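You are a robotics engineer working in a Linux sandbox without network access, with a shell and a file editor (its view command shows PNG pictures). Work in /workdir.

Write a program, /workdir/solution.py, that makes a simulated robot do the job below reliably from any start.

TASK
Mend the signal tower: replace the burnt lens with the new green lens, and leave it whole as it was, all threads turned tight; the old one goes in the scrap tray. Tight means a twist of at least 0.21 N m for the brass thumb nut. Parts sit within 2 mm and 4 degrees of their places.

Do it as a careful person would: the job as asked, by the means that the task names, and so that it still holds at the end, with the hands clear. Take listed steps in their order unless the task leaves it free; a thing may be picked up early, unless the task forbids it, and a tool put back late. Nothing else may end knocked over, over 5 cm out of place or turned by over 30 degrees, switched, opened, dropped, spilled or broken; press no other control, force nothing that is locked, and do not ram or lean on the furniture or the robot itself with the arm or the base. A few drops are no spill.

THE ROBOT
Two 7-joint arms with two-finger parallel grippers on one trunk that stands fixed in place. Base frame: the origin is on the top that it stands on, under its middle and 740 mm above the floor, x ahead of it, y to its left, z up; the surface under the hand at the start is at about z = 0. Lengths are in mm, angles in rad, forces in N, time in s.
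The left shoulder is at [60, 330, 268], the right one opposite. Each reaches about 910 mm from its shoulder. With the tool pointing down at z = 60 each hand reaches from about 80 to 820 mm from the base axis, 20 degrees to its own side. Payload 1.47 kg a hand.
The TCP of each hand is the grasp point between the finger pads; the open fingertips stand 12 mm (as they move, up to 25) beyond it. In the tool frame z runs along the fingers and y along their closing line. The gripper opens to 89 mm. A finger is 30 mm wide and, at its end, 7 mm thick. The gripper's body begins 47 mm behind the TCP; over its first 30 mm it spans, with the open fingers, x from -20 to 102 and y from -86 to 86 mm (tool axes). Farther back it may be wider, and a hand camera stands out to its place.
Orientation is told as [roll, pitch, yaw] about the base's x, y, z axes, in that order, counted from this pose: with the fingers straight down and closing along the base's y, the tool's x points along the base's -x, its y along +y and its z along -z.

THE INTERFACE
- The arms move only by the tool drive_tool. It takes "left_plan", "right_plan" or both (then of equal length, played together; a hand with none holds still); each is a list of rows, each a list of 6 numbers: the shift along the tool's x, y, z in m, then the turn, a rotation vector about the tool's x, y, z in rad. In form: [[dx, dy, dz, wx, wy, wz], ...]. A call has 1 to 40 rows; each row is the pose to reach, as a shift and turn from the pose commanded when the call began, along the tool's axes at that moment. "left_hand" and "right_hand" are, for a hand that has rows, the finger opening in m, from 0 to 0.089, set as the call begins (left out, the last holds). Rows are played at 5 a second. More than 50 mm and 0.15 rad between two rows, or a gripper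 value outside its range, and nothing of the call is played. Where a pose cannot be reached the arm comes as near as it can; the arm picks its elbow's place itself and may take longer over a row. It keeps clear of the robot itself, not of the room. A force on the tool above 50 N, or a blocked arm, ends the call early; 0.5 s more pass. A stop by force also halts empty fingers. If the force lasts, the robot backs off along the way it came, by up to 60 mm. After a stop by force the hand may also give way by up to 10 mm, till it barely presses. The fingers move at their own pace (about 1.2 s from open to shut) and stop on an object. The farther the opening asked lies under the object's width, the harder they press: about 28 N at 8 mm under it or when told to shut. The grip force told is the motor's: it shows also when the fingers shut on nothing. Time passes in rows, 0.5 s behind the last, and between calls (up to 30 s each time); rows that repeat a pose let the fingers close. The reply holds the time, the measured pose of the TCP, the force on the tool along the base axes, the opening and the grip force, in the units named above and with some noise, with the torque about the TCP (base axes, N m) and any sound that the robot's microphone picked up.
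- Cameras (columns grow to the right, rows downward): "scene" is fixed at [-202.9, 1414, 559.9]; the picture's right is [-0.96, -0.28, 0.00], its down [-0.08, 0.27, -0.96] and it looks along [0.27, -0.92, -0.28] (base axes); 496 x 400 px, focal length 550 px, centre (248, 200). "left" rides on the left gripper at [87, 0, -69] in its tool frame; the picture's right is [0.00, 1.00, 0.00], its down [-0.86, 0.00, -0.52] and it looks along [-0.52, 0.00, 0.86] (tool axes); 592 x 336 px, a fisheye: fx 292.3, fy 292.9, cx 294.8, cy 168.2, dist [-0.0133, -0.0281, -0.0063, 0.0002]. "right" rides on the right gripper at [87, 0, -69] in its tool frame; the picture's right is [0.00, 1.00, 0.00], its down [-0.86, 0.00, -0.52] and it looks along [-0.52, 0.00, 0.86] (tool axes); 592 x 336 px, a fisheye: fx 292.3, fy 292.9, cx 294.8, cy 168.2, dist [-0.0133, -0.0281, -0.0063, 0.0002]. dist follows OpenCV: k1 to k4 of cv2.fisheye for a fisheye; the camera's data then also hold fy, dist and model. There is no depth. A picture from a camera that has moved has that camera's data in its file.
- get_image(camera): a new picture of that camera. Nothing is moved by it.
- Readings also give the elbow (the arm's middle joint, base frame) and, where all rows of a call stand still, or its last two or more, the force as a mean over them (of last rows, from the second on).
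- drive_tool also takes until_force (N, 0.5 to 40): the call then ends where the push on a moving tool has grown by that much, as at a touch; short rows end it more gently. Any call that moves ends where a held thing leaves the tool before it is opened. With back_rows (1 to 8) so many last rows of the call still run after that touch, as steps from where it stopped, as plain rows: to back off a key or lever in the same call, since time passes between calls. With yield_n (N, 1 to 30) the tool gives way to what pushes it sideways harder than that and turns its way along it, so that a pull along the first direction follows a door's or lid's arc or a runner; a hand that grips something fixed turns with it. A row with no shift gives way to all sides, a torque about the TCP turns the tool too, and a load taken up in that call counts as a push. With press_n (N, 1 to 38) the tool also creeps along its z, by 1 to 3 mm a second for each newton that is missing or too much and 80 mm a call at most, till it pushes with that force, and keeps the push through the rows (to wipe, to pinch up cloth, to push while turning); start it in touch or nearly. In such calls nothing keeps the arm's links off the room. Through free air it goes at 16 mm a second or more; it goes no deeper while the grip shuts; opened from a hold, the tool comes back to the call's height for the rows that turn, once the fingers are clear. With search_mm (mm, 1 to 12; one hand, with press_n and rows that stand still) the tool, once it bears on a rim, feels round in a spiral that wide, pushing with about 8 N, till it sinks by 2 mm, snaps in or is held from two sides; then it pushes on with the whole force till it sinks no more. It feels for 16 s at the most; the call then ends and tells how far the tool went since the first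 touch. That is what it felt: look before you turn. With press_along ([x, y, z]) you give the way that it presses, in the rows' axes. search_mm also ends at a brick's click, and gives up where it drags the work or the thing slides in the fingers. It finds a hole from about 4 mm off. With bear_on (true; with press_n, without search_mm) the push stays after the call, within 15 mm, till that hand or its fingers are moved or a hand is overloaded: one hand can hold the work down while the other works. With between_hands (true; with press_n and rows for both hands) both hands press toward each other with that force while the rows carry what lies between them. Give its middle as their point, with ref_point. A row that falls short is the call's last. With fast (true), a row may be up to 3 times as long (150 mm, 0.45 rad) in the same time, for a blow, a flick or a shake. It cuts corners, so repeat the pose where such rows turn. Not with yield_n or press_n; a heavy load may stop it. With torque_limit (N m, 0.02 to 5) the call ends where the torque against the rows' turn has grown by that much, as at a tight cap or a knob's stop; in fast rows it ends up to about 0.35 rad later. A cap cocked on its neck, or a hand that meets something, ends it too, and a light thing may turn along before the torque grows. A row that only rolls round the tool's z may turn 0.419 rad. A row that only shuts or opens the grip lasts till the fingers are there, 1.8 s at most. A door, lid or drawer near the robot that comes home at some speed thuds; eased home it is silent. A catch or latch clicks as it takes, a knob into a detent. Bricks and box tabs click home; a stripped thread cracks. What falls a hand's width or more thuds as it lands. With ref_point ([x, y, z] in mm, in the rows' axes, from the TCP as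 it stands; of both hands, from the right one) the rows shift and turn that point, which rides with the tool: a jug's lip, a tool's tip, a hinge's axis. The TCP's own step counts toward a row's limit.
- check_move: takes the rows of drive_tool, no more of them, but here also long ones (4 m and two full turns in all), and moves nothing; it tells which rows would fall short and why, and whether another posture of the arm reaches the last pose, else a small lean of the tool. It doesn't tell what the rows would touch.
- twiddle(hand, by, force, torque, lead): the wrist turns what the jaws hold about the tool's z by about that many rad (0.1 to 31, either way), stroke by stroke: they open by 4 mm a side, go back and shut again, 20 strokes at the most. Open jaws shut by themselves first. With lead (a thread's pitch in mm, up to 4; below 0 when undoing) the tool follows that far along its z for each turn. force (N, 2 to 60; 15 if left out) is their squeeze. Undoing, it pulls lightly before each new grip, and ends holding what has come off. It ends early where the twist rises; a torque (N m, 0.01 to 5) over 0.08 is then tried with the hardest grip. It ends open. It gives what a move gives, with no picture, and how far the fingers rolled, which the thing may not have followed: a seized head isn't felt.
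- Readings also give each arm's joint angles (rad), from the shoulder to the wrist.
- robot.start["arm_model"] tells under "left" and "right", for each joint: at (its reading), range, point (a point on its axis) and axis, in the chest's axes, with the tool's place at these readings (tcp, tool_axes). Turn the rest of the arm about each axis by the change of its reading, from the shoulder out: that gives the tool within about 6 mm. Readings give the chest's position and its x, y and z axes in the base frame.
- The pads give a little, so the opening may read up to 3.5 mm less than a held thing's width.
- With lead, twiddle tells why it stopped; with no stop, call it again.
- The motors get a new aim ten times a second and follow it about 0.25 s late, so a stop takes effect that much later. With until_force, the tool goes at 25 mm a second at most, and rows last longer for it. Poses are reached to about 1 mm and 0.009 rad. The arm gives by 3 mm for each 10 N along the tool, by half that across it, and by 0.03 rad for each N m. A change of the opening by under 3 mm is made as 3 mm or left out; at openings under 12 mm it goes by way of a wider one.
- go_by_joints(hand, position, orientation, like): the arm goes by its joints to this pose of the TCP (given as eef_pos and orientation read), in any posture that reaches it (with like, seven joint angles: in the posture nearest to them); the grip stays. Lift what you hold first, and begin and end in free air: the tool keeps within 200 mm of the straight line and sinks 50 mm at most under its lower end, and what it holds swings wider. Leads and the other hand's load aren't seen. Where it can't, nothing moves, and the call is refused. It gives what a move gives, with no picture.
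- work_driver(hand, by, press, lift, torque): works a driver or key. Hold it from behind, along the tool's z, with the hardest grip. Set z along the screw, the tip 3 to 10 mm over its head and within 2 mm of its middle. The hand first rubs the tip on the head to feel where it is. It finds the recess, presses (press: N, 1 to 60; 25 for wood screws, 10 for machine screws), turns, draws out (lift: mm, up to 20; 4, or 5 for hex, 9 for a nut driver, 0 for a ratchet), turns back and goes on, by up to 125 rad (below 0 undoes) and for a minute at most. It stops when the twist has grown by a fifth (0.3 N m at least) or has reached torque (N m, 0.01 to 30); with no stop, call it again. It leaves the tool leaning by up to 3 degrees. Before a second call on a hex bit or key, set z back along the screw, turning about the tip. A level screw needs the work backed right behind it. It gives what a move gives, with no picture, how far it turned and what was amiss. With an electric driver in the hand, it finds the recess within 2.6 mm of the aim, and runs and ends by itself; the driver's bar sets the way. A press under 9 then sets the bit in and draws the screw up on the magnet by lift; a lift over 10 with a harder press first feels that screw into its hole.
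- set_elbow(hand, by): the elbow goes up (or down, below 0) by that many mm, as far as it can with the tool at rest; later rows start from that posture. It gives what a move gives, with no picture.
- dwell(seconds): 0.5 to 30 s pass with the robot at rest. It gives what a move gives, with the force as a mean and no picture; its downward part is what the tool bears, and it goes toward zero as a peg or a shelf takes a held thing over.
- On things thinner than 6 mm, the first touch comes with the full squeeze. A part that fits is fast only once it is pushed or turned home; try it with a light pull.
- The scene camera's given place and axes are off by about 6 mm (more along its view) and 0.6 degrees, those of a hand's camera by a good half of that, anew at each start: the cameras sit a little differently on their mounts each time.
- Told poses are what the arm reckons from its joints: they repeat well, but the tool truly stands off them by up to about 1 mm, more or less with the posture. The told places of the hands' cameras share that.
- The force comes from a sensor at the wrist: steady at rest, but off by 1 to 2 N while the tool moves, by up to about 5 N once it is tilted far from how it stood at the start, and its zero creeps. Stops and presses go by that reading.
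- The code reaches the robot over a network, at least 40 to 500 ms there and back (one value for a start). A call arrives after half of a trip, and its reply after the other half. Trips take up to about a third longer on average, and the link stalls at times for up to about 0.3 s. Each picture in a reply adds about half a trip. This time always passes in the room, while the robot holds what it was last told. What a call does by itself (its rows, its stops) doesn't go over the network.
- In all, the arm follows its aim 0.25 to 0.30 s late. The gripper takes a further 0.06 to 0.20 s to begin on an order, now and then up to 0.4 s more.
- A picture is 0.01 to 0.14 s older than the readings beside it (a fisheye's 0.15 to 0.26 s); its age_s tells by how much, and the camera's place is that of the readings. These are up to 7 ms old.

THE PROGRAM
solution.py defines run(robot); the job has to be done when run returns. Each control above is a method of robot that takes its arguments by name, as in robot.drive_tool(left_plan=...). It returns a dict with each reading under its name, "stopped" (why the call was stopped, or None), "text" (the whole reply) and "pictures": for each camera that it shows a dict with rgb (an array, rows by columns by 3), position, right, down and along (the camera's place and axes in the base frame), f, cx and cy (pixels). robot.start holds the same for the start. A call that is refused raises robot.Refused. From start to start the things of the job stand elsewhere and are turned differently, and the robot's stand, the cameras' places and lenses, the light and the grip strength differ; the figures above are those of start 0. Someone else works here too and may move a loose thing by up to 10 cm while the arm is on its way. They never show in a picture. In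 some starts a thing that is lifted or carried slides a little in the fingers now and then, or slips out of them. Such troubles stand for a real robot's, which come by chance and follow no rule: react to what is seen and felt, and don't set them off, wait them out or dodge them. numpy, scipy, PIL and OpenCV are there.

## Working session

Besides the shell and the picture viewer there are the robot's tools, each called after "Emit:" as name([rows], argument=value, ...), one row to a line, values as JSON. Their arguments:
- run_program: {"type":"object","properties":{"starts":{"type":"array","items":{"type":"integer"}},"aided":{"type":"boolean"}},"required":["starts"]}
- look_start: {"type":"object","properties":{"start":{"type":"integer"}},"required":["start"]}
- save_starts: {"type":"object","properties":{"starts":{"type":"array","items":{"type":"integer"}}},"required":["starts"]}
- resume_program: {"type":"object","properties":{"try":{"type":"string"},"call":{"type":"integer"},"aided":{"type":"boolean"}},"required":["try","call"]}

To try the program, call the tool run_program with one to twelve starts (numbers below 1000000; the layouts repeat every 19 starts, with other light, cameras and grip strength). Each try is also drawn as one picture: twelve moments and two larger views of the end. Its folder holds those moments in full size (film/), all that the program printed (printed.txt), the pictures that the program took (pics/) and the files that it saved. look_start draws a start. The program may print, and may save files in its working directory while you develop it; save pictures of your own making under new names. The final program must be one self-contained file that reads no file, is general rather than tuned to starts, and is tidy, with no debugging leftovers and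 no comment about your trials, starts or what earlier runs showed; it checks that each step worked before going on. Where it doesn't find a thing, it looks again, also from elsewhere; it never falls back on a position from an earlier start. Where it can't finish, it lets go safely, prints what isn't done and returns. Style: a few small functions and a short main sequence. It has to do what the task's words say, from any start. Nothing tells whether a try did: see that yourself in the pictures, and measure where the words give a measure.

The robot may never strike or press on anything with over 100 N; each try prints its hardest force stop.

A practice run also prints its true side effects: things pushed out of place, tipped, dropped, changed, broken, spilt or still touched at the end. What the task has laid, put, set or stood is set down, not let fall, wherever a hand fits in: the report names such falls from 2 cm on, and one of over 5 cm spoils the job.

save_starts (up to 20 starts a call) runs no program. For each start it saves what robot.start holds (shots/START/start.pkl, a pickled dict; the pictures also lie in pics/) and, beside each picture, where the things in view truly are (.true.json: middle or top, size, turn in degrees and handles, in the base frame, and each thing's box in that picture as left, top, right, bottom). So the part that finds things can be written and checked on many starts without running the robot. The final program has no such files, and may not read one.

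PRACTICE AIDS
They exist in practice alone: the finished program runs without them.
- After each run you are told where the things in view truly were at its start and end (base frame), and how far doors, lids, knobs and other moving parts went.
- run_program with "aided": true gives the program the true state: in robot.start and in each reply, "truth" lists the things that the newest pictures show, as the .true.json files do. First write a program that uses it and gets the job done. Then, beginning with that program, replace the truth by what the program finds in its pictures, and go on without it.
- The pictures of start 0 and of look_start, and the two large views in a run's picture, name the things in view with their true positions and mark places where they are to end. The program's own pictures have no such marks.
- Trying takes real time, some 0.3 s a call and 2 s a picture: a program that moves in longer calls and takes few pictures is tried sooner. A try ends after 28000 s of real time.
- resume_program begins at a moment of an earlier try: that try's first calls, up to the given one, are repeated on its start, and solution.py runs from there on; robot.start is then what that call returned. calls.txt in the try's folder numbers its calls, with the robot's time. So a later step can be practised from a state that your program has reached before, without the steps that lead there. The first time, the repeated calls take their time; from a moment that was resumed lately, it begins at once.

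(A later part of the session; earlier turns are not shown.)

View /workdir/view/a.png

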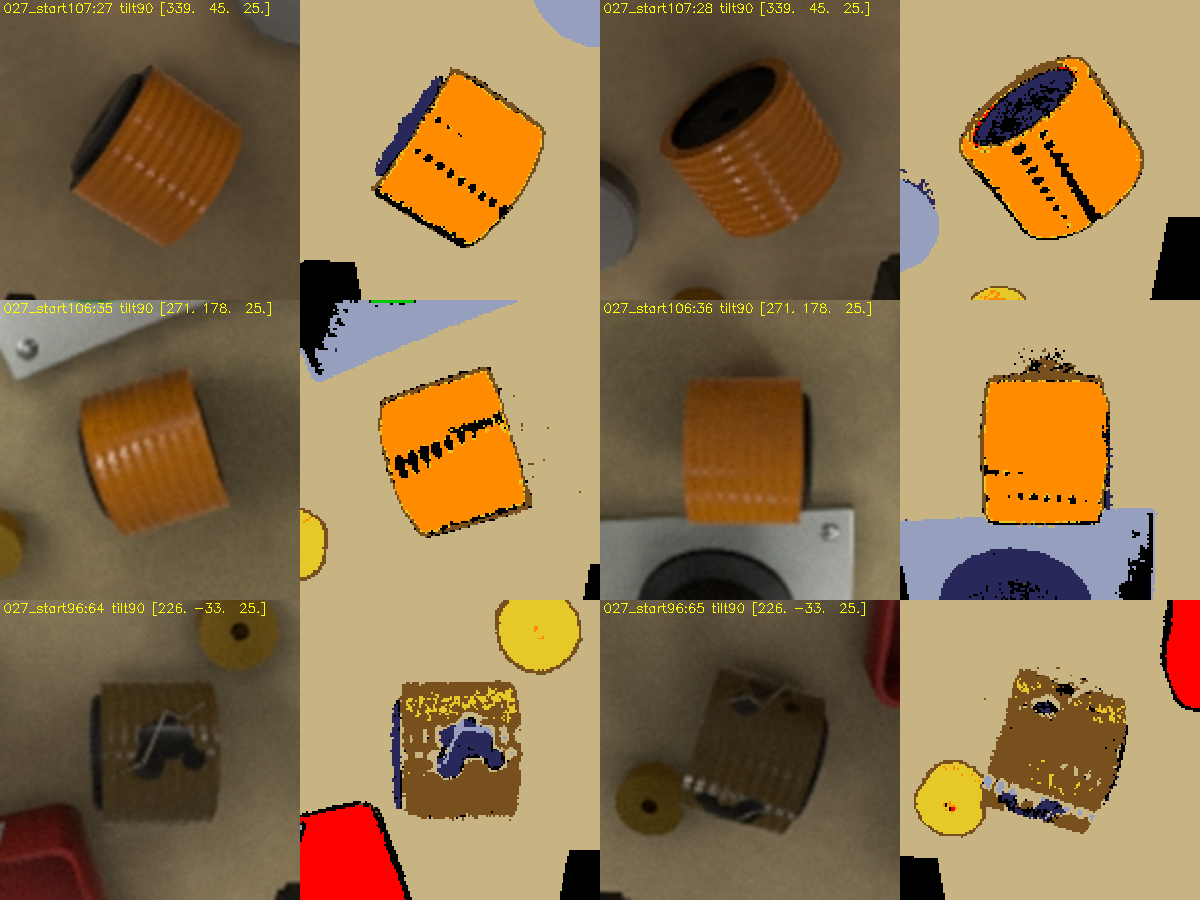

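```bash
cd /workdir; ls; ls dev runs; wc -l dev/*.py; sed -n 1,450p dev/main.py
```

```text
dev
pics
runs
shots
solution.py
start0
view
dev:
aided1.py
aided2_body.py
browse.py
colours.py
drops.py
ev.sh
kin.py
lib0.py
lib1.py
main.py
main_022.py
mont.py
probe_palm.py
probe_reach.py
probe_torque.py
show.py
trace.py
vis0.py
vis1.py

runs:
002_start2
003_start0
004_start3
005_start3
006_start3
007_start3
008_start11
009_start19
009_start21
009_start22
009_start23
009_start24
009_start26
009_start28
009_start29
009_start31
009_start33
009_start35
009_start37
010_start21
011_start21
012_start3
013_start3
014_start3
015_start3
016_start38
016_start39
016_start40
016_start42
016_start43
016_start44
017_start44
018_start43
019_start43
020_start45
020_start46
020_start47
020_start48
020_start49
020_start50
020_start51
020_start52
020_start53
020_start54
020_start55
020_start56
021_start46
022_start57
022_start58
023_start57
023_start60
023_start61
023_start62
023_start63
023_start64
023_start66
023_start70
023_start71
023_start72
023_start73
023_start75
024_start76
024_start79
024_start80
024_start81
024_start82
024_start83
024_start89
024_start90
024_start91
024_start92
024_start94
025_start82
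026_start76
027_start103
027_start105
027_start106
027_start107
027_start95
027_start96
027_start97
   174 dev/aided1.py
   162 dev/aided2_body.py
    18 dev/browse.py
    38 dev/colours.py
    15 dev/drops.py
    25 dev/kin.py
    50 dev/lib0.py
    55 dev/lib1.py
   876 dev/main.py
   798 dev/main_022.py
    15 dev/mont.py
    16 dev/probe_palm.py
    19 dev/probe_reach.py
    14 dev/probe_torque.py
     7 dev/show.py
    66 dev/trace.py
    50 dev/vis0.py
    68 dev/vis1.py
  2466 total
"""Mend the signal tower: swap its burnt lens for the green one.

Lengths are in mm and angles in rad, in the base frame. The right hand does the work
and its camera does the looking. A pose is [x, y, z, yaw, tilt]: the hand leans by
`tilt` toward the direction `yaw`.
"""
from contextlib import suppress

import cv2
import numpy as np
from scipy.ndimage import maximum_filter1d
from scipy.spatial.transform import Rotation

UP = np.array([0.0, 0.0, 1.0])
LEAN = 0.52                    # the tilt at which the camera looks straight down
BACKWARD, FORWARD = -0.57, 1.0  # two tilts a quarter turn apart
HUB = [290, -80, 300, -1.5, LEAN]
LOOKOUTS = [[300, -150, 400, -1.2, LEAN], [290, 110, 400, -1.2, LEAN],
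            [150, 30, 400, -0.6, LEAN], [200, -130, 400, -0.3, LEAN],
            [330, 260, 400, -2.4, LEAN], [130, 160, 400, -0.3, LEAN]]
SHOULDER = np.array([60.0, -330.0])
MAST_FOOT = [(0, 0, 55, 120), (50, 0, 35, 120)]  # obstacles are (x, y, radius, height)
TRUNK = np.array(MAST_FOOT + [(-30, 0, 40, 700), (60, 330, 90, 700), (60, -330, 90, 700)])
SIDES = (-1.0, -2.5, 0.3)      # the yaw that the hand prefers: at first, and after mishaps
STROKE = (-3.4, -0.5)          # the yaws between which the nut is turned
THREAD = 5.5                   # how far the nut runs down from loose to tight
SNUG, FIRM = 0.23, 0.34        # N m: the twist that must be felt, and the one then tried for
BORE = 3.2
TRAY_FLOOR = 4
YAWS = np.arange(32) * np.pi / 16
TRIES = 14

# Ranges of log(red/green), log(blue/green) and log(brightness), less the table's own.
COLOURS = {
    'table': ((-0.09, 0.09), (-0.1, 0.11), (-1.2, 1)),
    'black': ((-0.35, 0.15), (0.08, 1), (-9, -0.6)),
    'hole': ((-9, 9), (-9, 9), (-9, -1.0)),
    'grey': ((-0.3, 0.05), (0.11, 1), (-1.15, 0.1)),
    'brass': ((-0.1, 0.32), (-9, -0.33), (-9, 9)),
    'burnt': ((-0.03, 0.3), (-0.6, -0.08), (-9, -0.15)),
    'orange': ((0.2, 0.7), (-9, -0.42), (-9, 9)),
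    'red': ((0.45, 9), (-0.4, 9), (-9, 9)),
    'green': ((-9, -0.33), (-9, 0.1), (-9, 9)),
}
INDEX = {colour: i for i, colour in enumerate([None, *COLOURS])}
CELL = 5
GRID = np.stack(np.meshgrid(np.arange(-100, 600, CELL), np.arange(-500, 500, CELL),
                            indexing='ij'), -1).astype(float)


class Mishap(Exception):
    """A step went wrong and can be tried again."""


class Stuck(Exception):
    """The job cannot go on."""


class Part:
    """A round part of the tower, and where it is believed to be."""

    def __init__(self, name, colour, profile, seat, tilt, grip, collar=None):
        self.name, self.colour, self.collar = name, colour, collar
        self.profile = profile  # corners (radius, height, colour from there on)
        self.seat = seat        # the height of its middle when laid on the tower
        self.tilt, self.grip = tilt, np.array(grip)  # TCP from its middle, at yaw 0
        self.radius, self.half = np.max([corner[:2] for corner in profile], axis=0)
        self.centre, self.axis = None, UP

    def rest_height(self, axis):
        return self.half * abs(axis[2]) + self.radius * np.hypot(*axis[:2])


def lens(colour, seat):
    profile = [(0, -20, 'black'), (20, -20, 'black'), (20, -16, 'black'), (25, -16, 'black'),
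               (25, -14, colour), (25, 20, colour), (20.5, 20, colour), (20.5, 16, 'black'),
               (0, 16, None)]
    # The lean and the offset keep the palm clear of the rod.
    return Part(f'{colour} lens', colour, profile, seat, LEAN, (10, 0, 15))


def disc(name, colour, seat, radius, half, collar, bevel):
    """A bored disc with a narrower collar underneath."""
    profile = [(0, -half, 'hole'), (BORE, -half, colour), (collar, -half, colour), (collar, 4 - half, colour),
               (radius, 4 - half, colour), (radius, half - bevel, colour), (radius - bevel, half - bevel, colour),
               (radius - bevel, half, colour), (BORE, half, 'hole'), (0, half, None)]
    return Part(name, colour, profile, seat, 0, (0, 0, 19.5), collar)


def tower_parts():
    """The nut, the cover and the red, orange, burnt and green lenses."""
    return [disc('nut', 'brass', 179, radius=13.8, half=7.5, collar=8, bevel=0),
            disc('cover', 'grey', 157, radius=25, half=9, collar=20, bevel=2.5),
            lens('red', 132), lens('orange', 96), lens('burnt', 60), lens('green', 60)]


def tool_axes(yaw, tilt):
    return Rotation.from_euler('yz', [tilt, yaw]).as_matrix() @ np.diag([-1.0, 1.0, -1.0])


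def level(heading):
    return np.array([np.cos(heading), np.sin(heading), 0.0])


# ---------------------------------------------------------------- seeing

class View:
    """A picture of the hand's camera: each pixel's ray, and its match (-1 to 1) to each colour."""

    def __init__(self, picture, camera_shift, fingers):
        self.axes = Rotation.from_matrix([picture[k] for k in ('right', 'down', 'along')]).as_matrix()
        self.eye = picture['position'] + camera_shift @ self.axes
        self.focal = np.array([picture['f'], picture['fy']])
        self.middle = np.array([picture['cx'], picture['cy']])
        self.distortion = np.array(picture['dist'], float)
        flat = (np.dstack(np.indices(picture['rgb'].shape[:2])[::-1]) - self.middle) / self.focal
        radius = np.linalg.norm(flat, axis=2, keepdims=True) + 1e-9
        angles = np.linspace(0, 1.4, 400)
        angle = np.interp(radius, self.bend(angles), angles)
        self.rays = np.dstack([flat / radius * np.sin(angle), np.cos(angle)]) @ self.axes
        clear = (angle[..., 0] < 0.97).astype(np.uint8)
        for corners in fingers:
            cv2.fillConvexPoly(clear, cv2.convexHull(self.project(corners).astype(np.int32)), 0)
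        self.clear = clear > 0
        logs = np.log(picture['rgb'].astype(np.float32) + 8)
        self.tone = np.dstack([logs[..., 0] - logs[..., 1], logs[..., 2] - logs[..., 1], logs.max(2)])
        self.match = np.zeros((len(INDEX), *clear.shape), np.float32)

    def bend(self, angle):
        return angle * np.polyval([*self.distortion[::-1], 1], angle ** 2)

    def project(self, points):
        local = (points - self.eye) @ self.axes.T
        radius = np.linalg.norm(local[..., :2], axis=-1, keepdims=True) + 1e-9
        angle = np.minimum(np.arctan2(radius, local[..., 2:]), 1.4)
        return (self.middle + self.focal * local[..., :2] / radius * self.bend(angle)).astype(np.float32)

    def classify(self, table_tone):
        tone = self.tone - table_tone
        for colour, ranges in COLOURS.items():
            low, high = np.float32(ranges).T
            inside = np.minimum(tone - low, high - tone) / np.float32([0.06, 0.06, 0.15])
            self.match[INDEX[colour]] = np.clip(inside.min(2), -1, 1) * self.clear

    def from_above(self, image, z):
        """The image laid out on GRID, as if all in it were at the height z."""
        pixels = self.project(np.dstack([GRID, np.full(GRID.shape[:2], z)]))
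        return cv2.remap(image.astype(np.float32), pixels, None, cv2.INTER_LINEAR)


def colour_maps(views, colour, z):
    return np.array([view.from_above(view.match[INDEX[colour]].clip(0), z) for view in views])


def paint(profile, centre, axis, eye, rays):
    """The index of the colour that each ray would show of a round body; 0 where it misses."""
    offset = eye - centre
    height, climb = offset @ axis, rays @ axis
    a, b, c = 1 - climb ** 2, rays @ offset - height * climb, offset @ offset - height ** 2
    nearest, shown = np.full(len(rays), np.inf), np.zeros(len(rays), int)
    with np.errstate(all='ignore'):
        for (r0, z0, colour), (r1, z1, _) in zip(profile, profile[1:]):
            if z0 == z1:
                reach = (z0 - height) / climb
                square = np.abs((a * reach + 2 * b) * reach + c)
                hit = (square - r0 ** 2) * (square - r1 ** 2) <= 0
            else:
                reach = (-b - np.sign(z1 - z0) * np.sqrt(b * b - a * (c - r0 ** 2))) / a
                hit = (height + reach * climb - z0) * (height + reach * climb - z1) <= 0
            hit &= (reach < nearest) & (colour is not None)
            nearest[hit], shown[hit] = reach[hit], INDEX[colour]
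    return shown


def fit(views, profile, starts, shifts=np.eye(3)[:2], turns=(), samples=6000):
    """Moves a body from each (centre, axis) till it matches the views best.

    Returns the best one's quality (up to 1), centre and axis."""
    size = max(np.hypot(r, z) for r, z, _ in profile) + 14
    patches = []
    for view in views:
        toward = starts[0][0] - view.eye
        distance = np.linalg.norm(toward)
        near = view.clear & (view.rays @ toward > distance * np.cos(size / distance))
        chosen = np.random.default_rng(0).permutation(np.flatnonzero(near))[:samples]
        patches.append((view.eye, view.rays.reshape(-1, 3)[chosen],
                        view.match.reshape(len(INDEX), -1)[:, chosen]))

    def judge(centre, axis):
        sums = areas = 0
        for eye, rays, match in patches:
            shown = paint(profile, centre, axis, eye, rays)
            sums = sums + np.bincount(shown, match[shown, np.arange(len(shown))], len(INDEX))[1:]
            areas = areas + np.bincount(shown, None, len(INDEX))[1:]
        large = areas > max(30, 0.06 * areas.sum())
        return sums.sum(), (sums[large] / areas[large]).mean() if large.any() else 0, centre, axis

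    def climb(best):
        step = 4.0
        while step > 0.1:
            before = best[0]
            for shift, turn in [(s, 0 * UP) for s in shifts] + [(0 * UP, t / 25) for t in turns]:
                for way in (step, -step):
                    axis = best[3] + way * np.cross(turn, best[3])
                    trial = judge(best[2] + way * shift, axis / np.linalg.norm(axis))
                    if trial[0] > best[0]:
                        best = trial
                        break
            step /= 1 if best[0] > before else 2
        return best

    return max((climb(judge(*start)) for start in starts), key=lambda result: result[0])[1:]


def blobs(plan, allowed, count):
    """The places of the strongest part-sized blobs in a map."""
    strength = (cv2.GaussianBlur(plan, (0, 0), 2.8) - cv2.GaussianBlur(plan, (0, 0), 7)) * allowed
    peaks = (strength == cv2.dilate(strength, np.ones((9, 9)))) & (strength > 0.03)
    return GRID[peaks][np.argsort(-strength[peaks])[:count]]


def identify(views, part, xy):
    """Fits a part near xy standing, upside down or lying; returns quality, centre and axis."""
    axes = [UP, -UP] + [level(heading) for heading in np.arange(8) * np.pi / 4]
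    starts = [(np.r_[xy, part.rest_height(axis)], axis) for axis in axes]
    return fit(views, part.profile, starts, turns=[UP], samples=2500)


def collar_shows(view, part, centre):
    """Whether the rim of a flat disc's collar is seen around its bore, as when it is upside down."""
    face = [(7, part.half, part.colour), (BORE, part.half, 'hole'), (0, part.half, None)]
    top = fit([view], face, [(centre, UP)])[1] + part.half * UP
    rings = top + np.multiply.outer(part.collar + np.linspace(-1.5, 1.5, 5), [level(a) for a in np.arange(96) * np.pi / 48])
    brightness = cv2.remap(view.tone, view.project(rings), None, cv2.INTER_LINEAR)[..., 2]
    return np.ptp(brightness.reshape(5, 12, 8).mean(2), axis=0).mean() > 0.075


def refine(views, part, centre, axis):
    """Fits a part that is about there; returns quality, centre and axis."""
    quality, centre, axis = fit(views, part.profile, [(centre, axis)], turns=[UP])
    if part.collar and abs(axis[2]) > 0.7:
        axis = -UP if any(collar_shows(view, part, centre) for view in views) else UP
        return fit(views, part.profile, [(centre, axis)])
    return quality, centre, axis


def bulky(mask, width):
    circle = cv2.getStructuringElement(cv2.MORPH_ELLIPSE, (width // CELL | 1,) * 2)
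    return cv2.morphologyEx(mask.astype(np.uint8), cv2.MORPH_OPEN, circle) > 0


def distance_to(xy):
    return np.linalg.norm(GRID - xy[:2], axis=2)


# ---------------------------------------------------------------- moving

def wrist_bearing(pose):
    """The direction and distance of the wrist from the arm's base."""
    offset = pose[:2] + 247 * np.sin(pose[4]) * level(pose[3])[:2] - SHOULDER
    return np.arctan2(offset[1], offset[0]), np.linalg.norm(offset)


def unwound(pose):
    """The pose with its yaw counted as the last joint turns; its stop lies at the wrist's bearing."""
    pose = np.array(pose, float)
    bearing = wrist_bearing(pose)[0]
    pose[3] = bearing - (bearing - pose[3]) % (2 * np.pi)
    return pose


def between(start, end, step):
    change = np.subtract(end, start)
    count = max(1, np.linalg.norm(change[:3]) / step, np.linalg.norm(change[3:]) / 0.12)
    return np.linspace(start, end, int(np.ceil(count)) + 1)[1:]


class Hand:
    """The right hand and its camera."""

    def __init__(self, robot):
        self.robot = robot
        self.load = None      # the held part's middle and axis, in the tool frame
        self.width = 0        # the finger gap on that part
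        self.camera_shift = np.zeros(3)
        self.table_tone = None
        self.note(robot.start)

    def note(self, reply, aim=None):
        """Keeps track of the commanded pose: `aim`, drawn toward the measured one."""
        self.reply, self.gap = reply, reply['right_finger_gap']
        self.tcp = np.array(reply['right_eef_pos'], float)
        self.axes = Rotation.from_euler('xyz', reply['right_orientation']).as_matrix() @ tool_axes(0, 0)
        if aim is None:
            _, tilt, yaw = reply['right_orientation']
            self.pose, self.aim = unwound([*self.tcp, yaw, tilt]), (self.tcp, self.axes)
        else:
            mean = Rotation.from_matrix([self.axes, tool_axes(*aim[3:])]).mean().as_matrix()
            self.pose, self.aim = np.array(aim, float), ((self.tcp + aim[:3]) / 2, mean)
        if self.load is not None and ('left the tool' in (reply['stopped'] or '') or self.gap < self.width - 5):
            self.load = None
            raise Mishap('it slipped out of the fingers')

    def rows(self, poses):
        position, axes = self.aim
        return [[*((pose[:3] - position) @ axes / 1000),
                 *Rotation.from_matrix(axes.T @ tool_axes(*pose[3:])).as_rotvec()] for pose in poses]

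    def can_follow(self, *poses):
        path = np.vstack([between(a, b, 30) for a, b in zip([self.pose, *poses], poses)])
        some = path[np.linspace(0, len(path) - 1, min(len(path), 40)).round().astype(int)]
        try:
            return 'every row' in self.robot.check_move(right_plan=self.rows(some))['text']
        except self.robot.Refused:
            return False

    def move(self, *poses, step=30, touch=None):
        """Goes through the poses. Going up or down with `touch` (N), it stops at a touch and tells so."""
        path = np.vstack([between(a, b, step) for a, b in zip([self.pose, *poses], poses)])
        guard = {'until_force': touch} if touch else {}
        for stretch in np.array_split(path, np.ceil(len(path) / (40 if touch else 24))):
            reply = self.robot.drive_tool(right_plan=self.rows(stretch), **guard)
            end, stopped = stretch[-1], reply['stopped']
            touched = bool(touch and stopped and 'as was asked' in stopped)
            if touched:
                end[2] = reply['right_eef_pos'][2]
            elif not stopped and np.linalg.norm(reply['right_eef_pos'] - end[:3]) > 6:
                stopped = 'the arm fell short'
            self.note(reply, None if stopped and not touched else end)
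            if touched:
                return True
            if stopped:
                raise Mishap(stopped)
        return False

    def at_height(self, z):
        return np.r_[self.pose[:2], z, self.pose[3:]]

    def jump(self, pose):
        """Goes by the joints into the usual posture for this pose."""
        bearing = wrist_bearing(np.array(pose))[0]
        like = [bearing, 0, 0, 1.7, 0, 1.4, (bearing - pose[3]) % (2 * np.pi) - np.pi]
        with suppress(self.robot.Refused):
            self.note(self.robot.go_by_joints(hand='right', position=pose[:3],
                                              orientation=[0, pose[4], pose[3]], like=like))

    def set_fingers(self, opening):
        self.load = None
        self.note(self.robot.drive_tool(right_plan=[[0] * 6], right_hand=opening / 1000), self.pose)

    def grip(self, part, width):
        self.set_fingers(max(width - 12, 0))
        if abs(self.gap - width) > 4.5:
            raise Mishap('the fingers did not close on it')
        self.hold(part)

    def hold(self, part):
        self.load, self.width = np.array([part.centre - self.tcp, part.axis]) @ self.axes, self.gap
        part.centre = None

    def release(self, part):
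        offset, part.axis = self.load @ self.axes.T
        part.centre = self.tcp + offset
        self.set_fingers(self.width + 18)

    def feel_for_hole(self):
        self.note(self.robot.drive_tool(right_plan=[[0] * 6] * 3, press_n=8, search_mm=5,
                                        press_along=list(-UP @ self.axes)))

    def look(self):
        self.note(self.robot.dwell(seconds=0.5), self.pose)
        fingers = [self.tcp + np.array([(x, side * (self.gap / 2 + y), z) for x in (-17, 17) for y, z in
                                        ((-1, 27), (10, 27), (-1, -30), (40, -30))]) @ self.axes.T
                   for side in (1, -1)]
        view = View(self.robot.get_image(camera='right')['pictures']['right'], self.camera_shift, fingers)
        if self.table_tone is None:
            ahead = (distance_to(np.array([300, -150])) < 200) & (view.from_above(view.clear, 0) == 1)
            self.table_tone = np.median(view.from_above(view.tone, 0)[ahead], axis=0)
        view.classify(self.table_tone)
        return view

    def spheres(self, pose, opening):
        """Centres and radii of spheres that cover the hand and its load at this pose."""
        side = [(8, 4, 15, 8), (-8, 4, 15, 8), (0, 9, -8, 16), (0, 23, -45, 24)]
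        spheres = [(x, s * (opening / 2 + y), z, r) for x, y, z, r in side for s in (1, -1)]
        spheres += [(0, 0, -100, 50), (-45, 0, -105, 25), (88, 0, -82, 22), (0, 0, -170, 45), (0, 0, -240, 60)]
        spheres = np.array(spheres + ([] if self.load is None else [(*self.load[0], 30)]))
        return pose[:3] + spheres[:, :3] @ tool_axes(*pose[3:]).T, spheres[:, 3:]


def park_left_arm(robot):
    """Takes the left arm out of the right one's way."""
    postures = [(-1.0, 1.9), (1.4, -1.9)]
    for yaw, last_joint in postures[::1 if robot.start['left_joint angles'][6] > 0 else -1]:
        with suppress(robot.Refused):
            return robot.go_by_joints(hand='left', position=[360, 520, 450], orientation=[0, 0, yaw],
                                      like=[1.0, -0.3, -1.4, 1.6, 0, 1.6, last_joint])


# ---------------------------------------------------------------- the bench

class Bench:
    """What is known of the table, and safe ways for the hand over it."""

    def __init__(self, hand):
        self.hand, self.parts = hand, tower_parts()
        self.tower = self.tray = None
        self.bare = self.tall = np.zeros(GRID.shape[:2], bool)
        self.tray_rim = np.zeros((0, 2))
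        self.far_edge = np.inf  # the table ends at a wall
        self.side = SIDES[0]
        self.usual_rise = {}  # by seat: how high its part looked before it was taken off

    def on_rod(self, part):
        return part.centre[2] > 45 and np.linalg.norm(part.centre[:2] - self.tower) < 4

    def in_tray(self, xy):
        return len(self.tray_rim) > 0 and cv2.pointPolygonTest(np.float32(self.tray_rim), tuple(xy[:2]), False) > 0

    def obstacles(self, but=None, tower=True):
        things = [(*xy, 10, 270) for xy in GRID[::3, ::3][self.tall[::3, ::3]]]
        things += [(*xy, 5, 36) for xy in self.tray_rim]
        things += [(*p.centre[:2], p.radius + 2, p.centre[2] + p.rest_height(p.axis)) for p in self.parts
                   if p is not but and p.centre is not None and not self.on_rod(p)]
        things += [(*self.tower, 30, 181)] if tower and self.tower is not None else []
        return np.reshape(things, (-1, 4))

    def offsets(self, pose, opening, things):
        """How far each of the hand's spheres is beside and above each thing, and their radii."""
        centres, radii = self.hand.spheres(pose, opening)
        beside = np.linalg.norm(centres[:, None, :2] - things[:, :2], axis=2) - things[:, 2]
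        return beside, centres[:, 2:] - things[:, 3], radii

    def clearance(self, pose, opening, things):
        beside, above, radii = self.offsets(pose, opening, things)
        return (np.hypot(beside.clip(0), above.clip(0)) - radii).min(initial=np.inf)

    def route(self, goal, but=None):
        """Straight up, then across to above the goal, as low as passes over everything."""
        line = np.vstack([self.hand.pose, between(self.hand.pose, goal, 25)])
        things, floor = np.vstack([self.obstacles(but), MAST_FOOT]), []
        for pose in line:
            beside, above, radii = self.offsets(pose, self.hand.gap, things)
            floor.append((pose[2] + 12 + radii - above)[beside < radii + 12].max(initial=100))
        floor = np.maximum(maximum_filter1d(floor, 3), line[:, 2])
        line[:, 2] = np.minimum(np.maximum.accumulate(floor), np.maximum.accumulate(floor[::-1])[::-1])
        return line

    def passable(self, *poses):
        spheres = [self.hand.spheres(pose, self.hand.gap) for pose in poses[1:]]
```

```bash
cd /workdir; sed -n 450,900p dev/main.py
```

```text
        spheres = [self.hand.spheres(pose, self.hand.gap) for pose in poses[1:]]
        reach = max((centres[:, :1] + radii).max() for centres, radii in spheres)
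        return reach < self.far_edge + 10 and self.hand.can_follow(*poses)

    def go_above(self, goals, but=None):
        """Goes to above the first of the goals that the arm can get down to; returns its index."""
        for detour in (False, True):
            if detour:
                way = self.route(np.array(HUB), but)
                self.hand.move(*way if self.passable(*way) else [self.hand.at_height(max(self.hand.pose[2], 330))])
                self.hand.jump(HUB)
            for index, goal in enumerate(goals):
                way = self.route(np.array(goal), but)
                if self.passable(*way, np.array(goal)):
                    self.hand.move(*way)
                    return index
        raise Mishap('the arm cannot reach it')

    def rank(self, choices, opening, things):
        """Of (pose, cost, ...) choices, those with room for the hand, the best first."""
        ranked = []
        for pose, cost, *rest in choices:
            pose = unwound(pose)
            bearing, span = wrist_bearing(pose)
            room = self.clearance(pose, opening, things)
            cramped = max(0, 10 - self.clearance(pose, opening, TRUNK)) + max(0, 260 - span)
            wound_up = abs(bearing - pose[3] - np.pi) > np.pi - 0.3
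            if room > 2:
                cost += 2 * abs(pose[3] - self.side) + 0.15 * cramped + 20 * wound_up - min(room, 25)
                ranked.append((cost, pose, *rest))
        return [choice[1:] for choice in sorted(ranked, key=lambda choice: choice[0])]

    def views_from(self, poses):
        """A view from the first of these poses that the hand gets to; an empty list if there is none."""
        try:
            self.go_above([unwound(pose) for pose in poses])
        except Mishap:
            return []
        return [self.hand.look()]


# ---------------------------------------------------------------- finding things

def tower_top(bench):
    """The profile of the tight nut, the cover and the top lens, and the height it is counted from."""
    nut, cover, top_lens = bench.parts[:3]
    origin = nut.seat - THREAD
    return origin, nut.profile + [(r, z + part.seat - origin, colour)
                                  for part in (cover, top_lens) for r, z, colour in part.profile]


def find_tower(bench, views):
    height, profile = tower_top(bench)
    places = blobs(colour_maps(views, 'brass', height).mean(0), 1, 4)
    fits = [fit(views, profile, [(np.r_[xy, height], UP)]) for xy in places]
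    quality, centre, _ = max(fits, key=lambda f: f[0], default=(0, None, None))
    if quality > 0.2:
        bench.tower = centre[:2]


def find_tray(bench, views):
    seen = sum(view.from_above(view.clear, 25) for view in views)
    red = (colour_maps(views, 'red', 25).sum(0) > 0.5 * seen + 0.01).astype(np.uint8)
    for outline in cv2.findContours(red, cv2.RETR_EXTERNAL, cv2.CHAIN_APPROX_NONE)[0]:
        box = cv2.minAreaRect(np.float32(GRID[outline[:, 0, 1], outline[:, 0, 0]]))
        if 90 < min(box[1]) and max(box[1]) < 160 and cv2.contourArea(outline) * CELL ** 2 > 0.7 * np.prod(box[1]):
            corners = cv2.boxPoints(box)
            bench.tray = np.array(box[0])
            bench.tray_rim = np.linspace(corners, np.roll(corners, -1, 0), 12, False, axis=1).reshape(-1, 2)


def survey(bench):
    """Looks over the table: for the tower, the tray, the bare top and the tall things on it."""
    views = []
    for lookout in LOOKOUTS:
        views += bench.views_from([lookout])
        if len(views) >= 4:
            if bench.tower is None:
                find_tower(bench, views)
            find_tray(bench, views)
            if bench.tower is not None and bench.tray is not None:
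                break
    else:
        raise Stuck('the tower or the tray was not found')
    seen = np.max([view.from_above(view.clear, 0) for view in views], axis=0) == 1
    bench.bare = bulky(colour_maps(views, 'table', 0).max(0) > 0.3, 20)
    bench.far_edge = GRID[bulky(bench.bare, 80)][:, 0].max()
    bench.tall = (bulky(seen & ~bench.bare, 70) & (GRID[..., 0] > 140) & (GRID[..., 1] > -400)
                  & (distance_to(bench.tower) > 75) & (distance_to(bench.tray) > 105))
    return views


def calibrate(bench):
    """Looks at the tower's top from all round: that gives its axis and the camera's true place."""
    height, profile = tower_top(bench)
    expected, equations, sightings = np.r_[bench.tower, height], [], []
    for yaw, tilt in ((-0.4, LEAN), (-1.9, LEAN), (-3.4, LEAN), (-3.4, 0), (-1.9, 0), (-0.4, 0)):
        for view in bench.views_from([[*bench.tower, 230, y, tilt] for y in (yaw, 0.6 * yaw - 0.7)]):
            ray = (expected - view.eye) / np.linalg.norm(expected - view.eye)
            shifts = [view.axes[0], np.cross(ray, view.axes[0]), 3 * ray]
            quality, centre, _ = fit([view], profile, [(expected, UP)], shifts, samples=12000)
            if quality > 0.35:
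                trust = np.eye(3) - 0.9 * np.outer(ray, ray)  # a direction is seen better than a distance
                equations.append(trust @ np.c_[np.eye(3)[:, :2], -view.axes.T])
                sightings.append(trust @ (centre - height * UP))
    if len(sightings) < 4:
        raise Stuck('the top of the tower could not be made out')
    solution = np.linalg.lstsq(np.vstack(equations), np.concatenate(sightings), rcond=None)[0]
    bench.tower, bench.hand.camera_shift = solution[:2], solution[2:]
    for part in bench.parts[:5]:
        part.centre = np.r_[bench.tower, part.seat]


def candidates(bench, part, views):
    """The places on the table where these views seem to show the part, the likeliest first."""
    allowed = ~bench.tall & (distance_to(bench.tower) > 35) & (distance_to(0 * UP) > 55)
    for other in bench.parts:
        if other.centre is not None:
            allowed &= distance_to(other.centre) > 25
    fits = [identify([view], part, xy) for view, plan in zip(views, colour_maps(views, part.colour, part.half))
            for xy in blobs(plan, allowed, 3)]
    places = []
    for quality, centre, _ in sorted(fits, key=lambda f: -f[0]):
        if quality > 0.25 and all(np.linalg.norm(centre[:2] - xy) > 20 for xy in places):
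            places.append(centre[:2])
    return places[:4]


def study(bench, part, xy):
    """Looks closely at a place from two sides; tells whether the part is there."""
    views = [view for yaws in ((-0.4, 0.3, -1.2, 0.9), (-3.2, -2.6, -3.9, -2.0))
             for view in bench.views_from([[*xy, 130, yaw, tilt] for tilt in (0, LEAN) for yaw in yaws])]
    quality, centre, axis = identify(views, part, xy) if views else (0, None, None)
    if quality < 0.4:
        return False
    _, part.centre, part.axis = refine(views, part, centre + bench.in_tray(centre) * TRAY_FLOOR * UP, axis)
    return True


def rise_on_rod(bench, part, height):
    """How far above this height the part looks on the rod; None where it isn't on it."""
    start = (np.r_[bench.tower, height], UP)
    quality, centre, _ = fit([bench.hand.look()], part.profile, [start], [UP])
    return centre[2] - height if quality > 0.25 else None


def locate(bench, part):
    """Looks for a part: on the rod if the hand is there, then all over the table."""
    hand, part.centre = bench.hand, None
    last = hand.pose[:2]
    if np.linalg.norm(last - bench.tower) < 40 and part.seat in bench.usual_rise:
        bench.go_above([[*bench.tower, 230, yaw, 0] for yaw in SIDES])
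        rise = rise_on_rod(bench, part, part.seat)
        if rise is not None and rise > -15:
            part.centre, part.axis = np.r_[bench.tower, part.seat + rise * (rise > 8)], UP
            if part.name == 'nut' and rise < -7:  # only a nut that is upside down sinks so far
                part.centre[2], part.axis = part.seat - THREAD, -UP
            return
    if any(study(bench, part, xy) for xy in candidates(bench, part, survey(bench))):
        return
    for lookout in [[*last, 300, -1.2, LEAN]] + LOOKOUTS[4:]:
        if any(study(bench, part, xy) for xy in candidates(bench, part, bench.views_from([lookout]))):
            return
    raise Stuck(f'the {part.name} was not found')


def confirm(bench, part):
    """Looks at a part from just above it, and returns how far off it was believed."""
    quality, centre, axis = refine([bench.hand.look()], part, part.centre, part.axis)
    if quality < 0.22:
        raise Mishap('it is not where it was')
    error = np.linalg.norm(centre - part.centre)
    part.centre, part.axis = centre, axis
    return error


# ---------------------------------------------------------------- handling parts

def turning_grip(part, tilt):
    """The tool-frame middle of a part that lies flat with the fingers' lowest corner on its axis."""
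    across = 23 * np.sin(tilt) - 15 * np.sign(tilt) * np.cos(tilt)
    above = 1 + part.half / 5 + 23 * np.cos(tilt) + 15 * abs(np.sin(tilt)) - part.half
    return -np.array([across, 0, above]) @ tool_axes(0, tilt)


def grasps(part, on_rod):
    """Ways to take the part: (pose, cost, its middle in the tool frame, width, tilt to set it down at).

    A part that lies or is upside down is turned by a quarter, or else first carried to where there is room."""
    width, usual = 2 * part.radius, -part.grip @ tool_axes(0, part.tilt)
    ways = [(yaw, part.tilt, 0, usual, width, part.tilt) for yaw in YAWS if on_rod or part.axis[2] > 0.7]
    if abs(part.axis[2]) < 0.7:
        heading, deep = np.arctan2(part.axis[1], part.axis[0]), np.array([0, 0, 15.0])
        ways += [(heading + np.pi, BACKWARD, 0, turning_grip(part, FORWARD), width, FORWARD),
                 (heading, FORWARD, 0, turning_grip(part, BACKWARD), width, BACKWARD)]
        ways += [(heading + k * np.pi / 2, tilt, 40, deep, 2 * part.half if k % 2 else width, tilt)
                 for k in range(4) for tilt in (0, 0.3, 0.6)]
    elif not on_rod:
        ways += [(yaw, BACKWARD, 0, turning_grip(part, BACKWARD), width, FORWARD) for yaw in YAWS if part.axis[2] < 0]
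        ways += [(yaw, tilt, 40, turning_grip(part, tilt), width, tilt) for yaw in YAWS[::2] for tilt in (0.1, 0.4, 0.8)]
    return [([*(part.centre - tool_axes(yaw, tilt) @ middle), yaw, tilt], cost, middle, width, end)
            for yaw, tilt, cost, middle, width, end in ways]


def pick(bench, part):
    """Takes the part off the rod or the table; returns the tilt at which to set it down."""
    hand, on_rod = bench.hand, bench.on_rod(part)
    for _ in range(3):
        ways = bench.rank(grasps(part, on_rod), 2 * part.radius + 16, bench.obstacles(part, not on_rod))
        pose, middle, width, end_tilt = ways[bench.go_above([way[0] for way in ways], part)]
        hand.set_fingers(width + 16)
        if on_rod:
            break
        hand.move(pose + [0, 0, 60, 0, 0])
        if confirm(bench, part) < 8:
            pose[:3] = part.centre - tool_axes(*pose[3:]) @ middle
            break
    else:
        raise Mishap('it keeps moving')
    hand.move(np.r_[pose[:2], hand.pose[2], pose[3:]])
    if hand.move(pose, step=5, touch=6) and hand.pose[2] > pose[2] + 3:
        raise Mishap('the fingers met something')
    if on_rod and part.seat not in bench.usual_rise:
        bench.usual_rise[part.seat] = rise_on_rod(bench, part, part.seat) or 0
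    hand.grip(part, width)
    if on_rod and hand.move(hand.at_height(225), step=5, touch=15):
        hand.release(part)
        raise Mishap('it sticks on the rod')
    return end_tilt


def carry(bench, centres, tilt, onto_rod=False):
    """Brings the held part above one of these places; returns the pose that sets it there."""
    hand = bench.hand
    choices = [([*(centre - tool_axes(yaw, tilt) @ hand.load[0]), yaw, tilt], 3 * rank)
               for rank, centre in enumerate(centres) for yaw in YAWS]
    poses = [way[0] for way in bench.rank(choices, hand.width + 18, bench.obstacles(tower=not onto_rod))]
    return poses[bench.go_above(poses)]


def set_down(bench, part, places, tilt, floor=0):
    hand = bench.hand
    height = floor + part.rest_height(tool_axes(0, tilt) @ hand.load[1])
    pose = carry(bench, [np.r_[xy, height] for xy in places], tilt)
    hand.move(pose + [0, 0, 60, 0, 0])
    hand.move(pose - [0, 0, 8, 0, 0], step=3, touch=4)
    if hand.pose[2] > pose[2] + 27:
        bench.bare = bench.bare & (distance_to(pose) > 50)
        raise Mishap('something lies in its place')
    hand.release(part)
    x, y, z = part.axis
    part.centre[2], part.axis = height, UP * np.sign(z) if abs(z) > 0.7 else level(np.arctan2(y, x))
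    hand.move(hand.at_height(pose[2] + 60))
    confirm(bench, part)


def set_aside(bench, part, tilt):
    """Sets the held part down on the bare table near the tower, with room for the hand around it."""
    things = np.vstack([bench.obstacles(), TRUNK])
    x, y = np.moveaxis(GRID, 2, 0)
    free = bulky(bench.bare, 80) & (x > 160) & (x < bench.far_edge - 120) & (y > -320) & (y < 200)
    places = GRID[::3, ::3][free[::3, ::3]]
    room = np.linalg.norm(places[:, None] - things[:, :2], axis=2) - things[:, 2]
    spare = (room - np.where(things[:, 3] > 60, 105, 55)).min(1)
    wanted = 5 if (tool_axes(0, tilt) @ bench.hand.load[1])[2] > 0.7 and tilt == part.tilt else 70
    cost = np.linalg.norm(places - bench.tower, axis=1) + 20 * (wanted - spare).clip(0)
    set_down(bench, part, places[np.argsort(cost)[:12:3]], tilt)


def scrap(bench, part, tilt):
    set_down(bench, part, [bench.tray], tilt, TRAY_FLOOR)
    view = bench.hand.look()
    around = (distance_to(part.centre) < 42) & (view.from_above(view.clear, TRAY_FLOOR) == 1)
    if colour_maps([view], 'table', TRAY_FLOOR)[0][around].mean() > 0.1:
        raise Mishap('the tray is no longer there')


def mount(bench, part, tilt):
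    """Threads the held part onto the rod and lowers it till it rests."""
    hand, seat = bench.hand, np.r_[bench.tower, part.seat]
    pose = carry(bench, [seat], tilt, onto_rod=True)
    for _ in range(3):
        hand.move(hand.at_height(pose[2] - 3), step=3, touch=4)
        rest = hand.pose[2]
        if rest < pose[2] + 2:
            break
        hand.feel_for_hole()
        if hand.pose[2] > rest - 1.5:
            break
    if hand.pose[2] > pose[2] + 20:
        raise Mishap('it did not go onto the rod')
    felt_seat = abs(hand.pose[2] - pose[2]) < 2
    hand.release(part)
    part.centre, part.axis = seat, UP
    hand.move(np.r_[pose[:2], hand.pose[2], pose[3:]], pose, step=5)
    rise = rise_on_rod(bench, part, part.seat)
    error = np.inf if rise is None else rise - bench.usual_rise[part.seat]
    if error < -7 or error > 2.5 and not felt_seat:
        raise Mishap('it does not sit on its seat')


def move_part(bench, part, deliver):
    """Takes a part from wherever and however it lies, stands it up and delivers it."""
    hand, in_doubt, mishaps = bench.hand, False, 0
    for _ in range(TRIES):
        bench.side = SIDES[mishaps // 2 % len(SIDES)]
        try:
            if in_doubt and hand.load is not None:
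                set_aside(bench, part, hand.pose[4])
            if hand.load is None and (in_doubt or part.centre is None):
                hand.set_fingers(max(hand.gap, 66))
                locate(bench, part)
            in_doubt = False
            tilt = pick(bench, part) if hand.load is None else part.tilt
            if tilt == part.tilt and (tool_axes(0, tilt) @ hand.load[1])[2] > 0.7:
                return deliver(bench, part, tilt)
            set_aside(bench, part, tilt)
        except Mishap as mishap:
            print(f'The {part.name}: {mishap}; trying again.')
            in_doubt, mishaps = True, mishaps + 1
    raise Stuck(f'the {part.name} could not be moved')


def discard(bench, part):
    """Scraps a part; one that lies in the tray where it cannot be taken again may stay there."""
    try:
        move_part(bench, part, scrap)
    except Stuck:
        if part.centre is None or not bench.in_tray(part.centre):
            raise


# ---------------------------------------------------------------- the nut

def stroke(bench, height, way, **limit):
    """Turns the nut by one stroke of the wrist (way 1 tightens, -1 undoes); returns the turns made."""
    hand = bench.hand
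    start, end = STROKE[::-way]
    hand.move(np.r_[bench.tower, height, start, 0])
    hand.note(hand.robot.twiddle(hand='right', by=way * abs(end - start), force=30, lead=way, **limit))
    if hand.gap < 23:
        raise Mishap('the nut is no longer between the fingers')
    return abs(hand.pose[3] - start) / (2 * np.pi)


def unscrew(bench, nut):
    """Undoes the nut till it comes off; it is then in the hand."""
    hand, tight_height, turns = bench.hand, nut.seat - THREAD + nut.grip[2], 0
    bench.go_above([[*bench.tower, tight_height, STROKE[0], 0]])
    hand.set_fingers(44)
    if hand.move(hand.at_height(tight_height), step=5, touch=6):
        raise Stuck('the fingers did not get round the nut')
    bench.usual_rise[nut.seat] = rise_on_rod(bench, nut, nut.seat - THREAD) or 0
    for _ in range(30):
        try:
            turns += stroke(bench, tight_height + min(turns, THREAD), -1)
        except Mishap:
            if turns < THREAD:
                raise
            nut.centre = None  # it came off and got away
            return
        if 'come off' in hand.reply['text']:
            nut.centre = hand.tcp - nut.grip
            hand.hold(nut)
            return
    raise Stuck('the nut did not come off')


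def screw_on(bench, nut, tilt):
    """Mounts the nut, runs it down till the wrist feels it tight, turns it firmer, and checks its height."""
    mount(bench, nut, tilt)
    hand, tight_height, turns, snug = bench.hand, nut.seat - THREAD + nut.grip[2], 0, False
    for _ in range(22):
        turns += stroke(bench, tight_height + max(THREAD - turns, 0), 1, torque=SNUG)
        snug = 'torque asked' in hand.reply['text']
        if snug and turns > THREAD - 1:
            break
    for _ in range(3):
        stroke(bench, tight_height, 1, torque=FIRM)
    hand.set_fingers(44)
    hand.move(np.r_[bench.tower, tight_height, hand.pose[3], 0])
    rise = rise_on_rod(bench, nut, nut.seat - THREAD)
    down = rise is not None and abs(rise - bench.usual_rise[nut.seat]) < 2.5
    if not (snug or down):
        raise Mishap('its thread does not take')
    if not (snug and down):
        raise Stuck('the nut stands too high' if snug else 'the fingers slip before the nut is tight')


# ---------------------------------------------------------------- the job

def look_round(bench, new_lens):
    park_left_arm(bench.hand.robot)
    bench.hand.jump(LOOKOUTS[0])
    survey(bench)
    calibrate(bench)
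    locate(bench, new_lens)


def withdraw(hand):
    """Sets down what is still held, and takes the hand away."""
    try:
        if hand.load is not None:
            hand.move(hand.at_height(15), step=4, touch=4)
        hand.set_fingers(max(hand.gap, 66))
        hand.move(hand.at_height(max(hand.pose[2], 330)))
    except Mishap as mishap:
        print(f'The hand may not be clear: {mishap}')


def run(robot):
    bench = Bench(Hand(robot))
    nut, cover, red, orange, burnt, green = bench.parts
    steps = [('find the things', look_round, green), ('undo the nut', unscrew, nut),
             *[(f'set the {p.name} aside', move_part, p, set_aside) for p in (nut, cover, red, orange)],
             ('scrap the burnt lens', discard, burnt),
             *[(f'fit the {p.name}', move_part, p, mount) for p in (green, orange, red, cover)],
             ('fit and tighten the nut', move_part, nut, screw_on)]
    try:
        while steps:
            _, step, *arguments = steps[0]
            step(bench, *arguments)
            steps.pop(0)
        print('The tower is mended.')
    except (Stuck, Mishap, robot.Refused) as trouble:
        print(f'Stopped, as {trouble}. Not done:', '; '.join(step[0] for step in steps))
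    withdraw(bench.hand)
```

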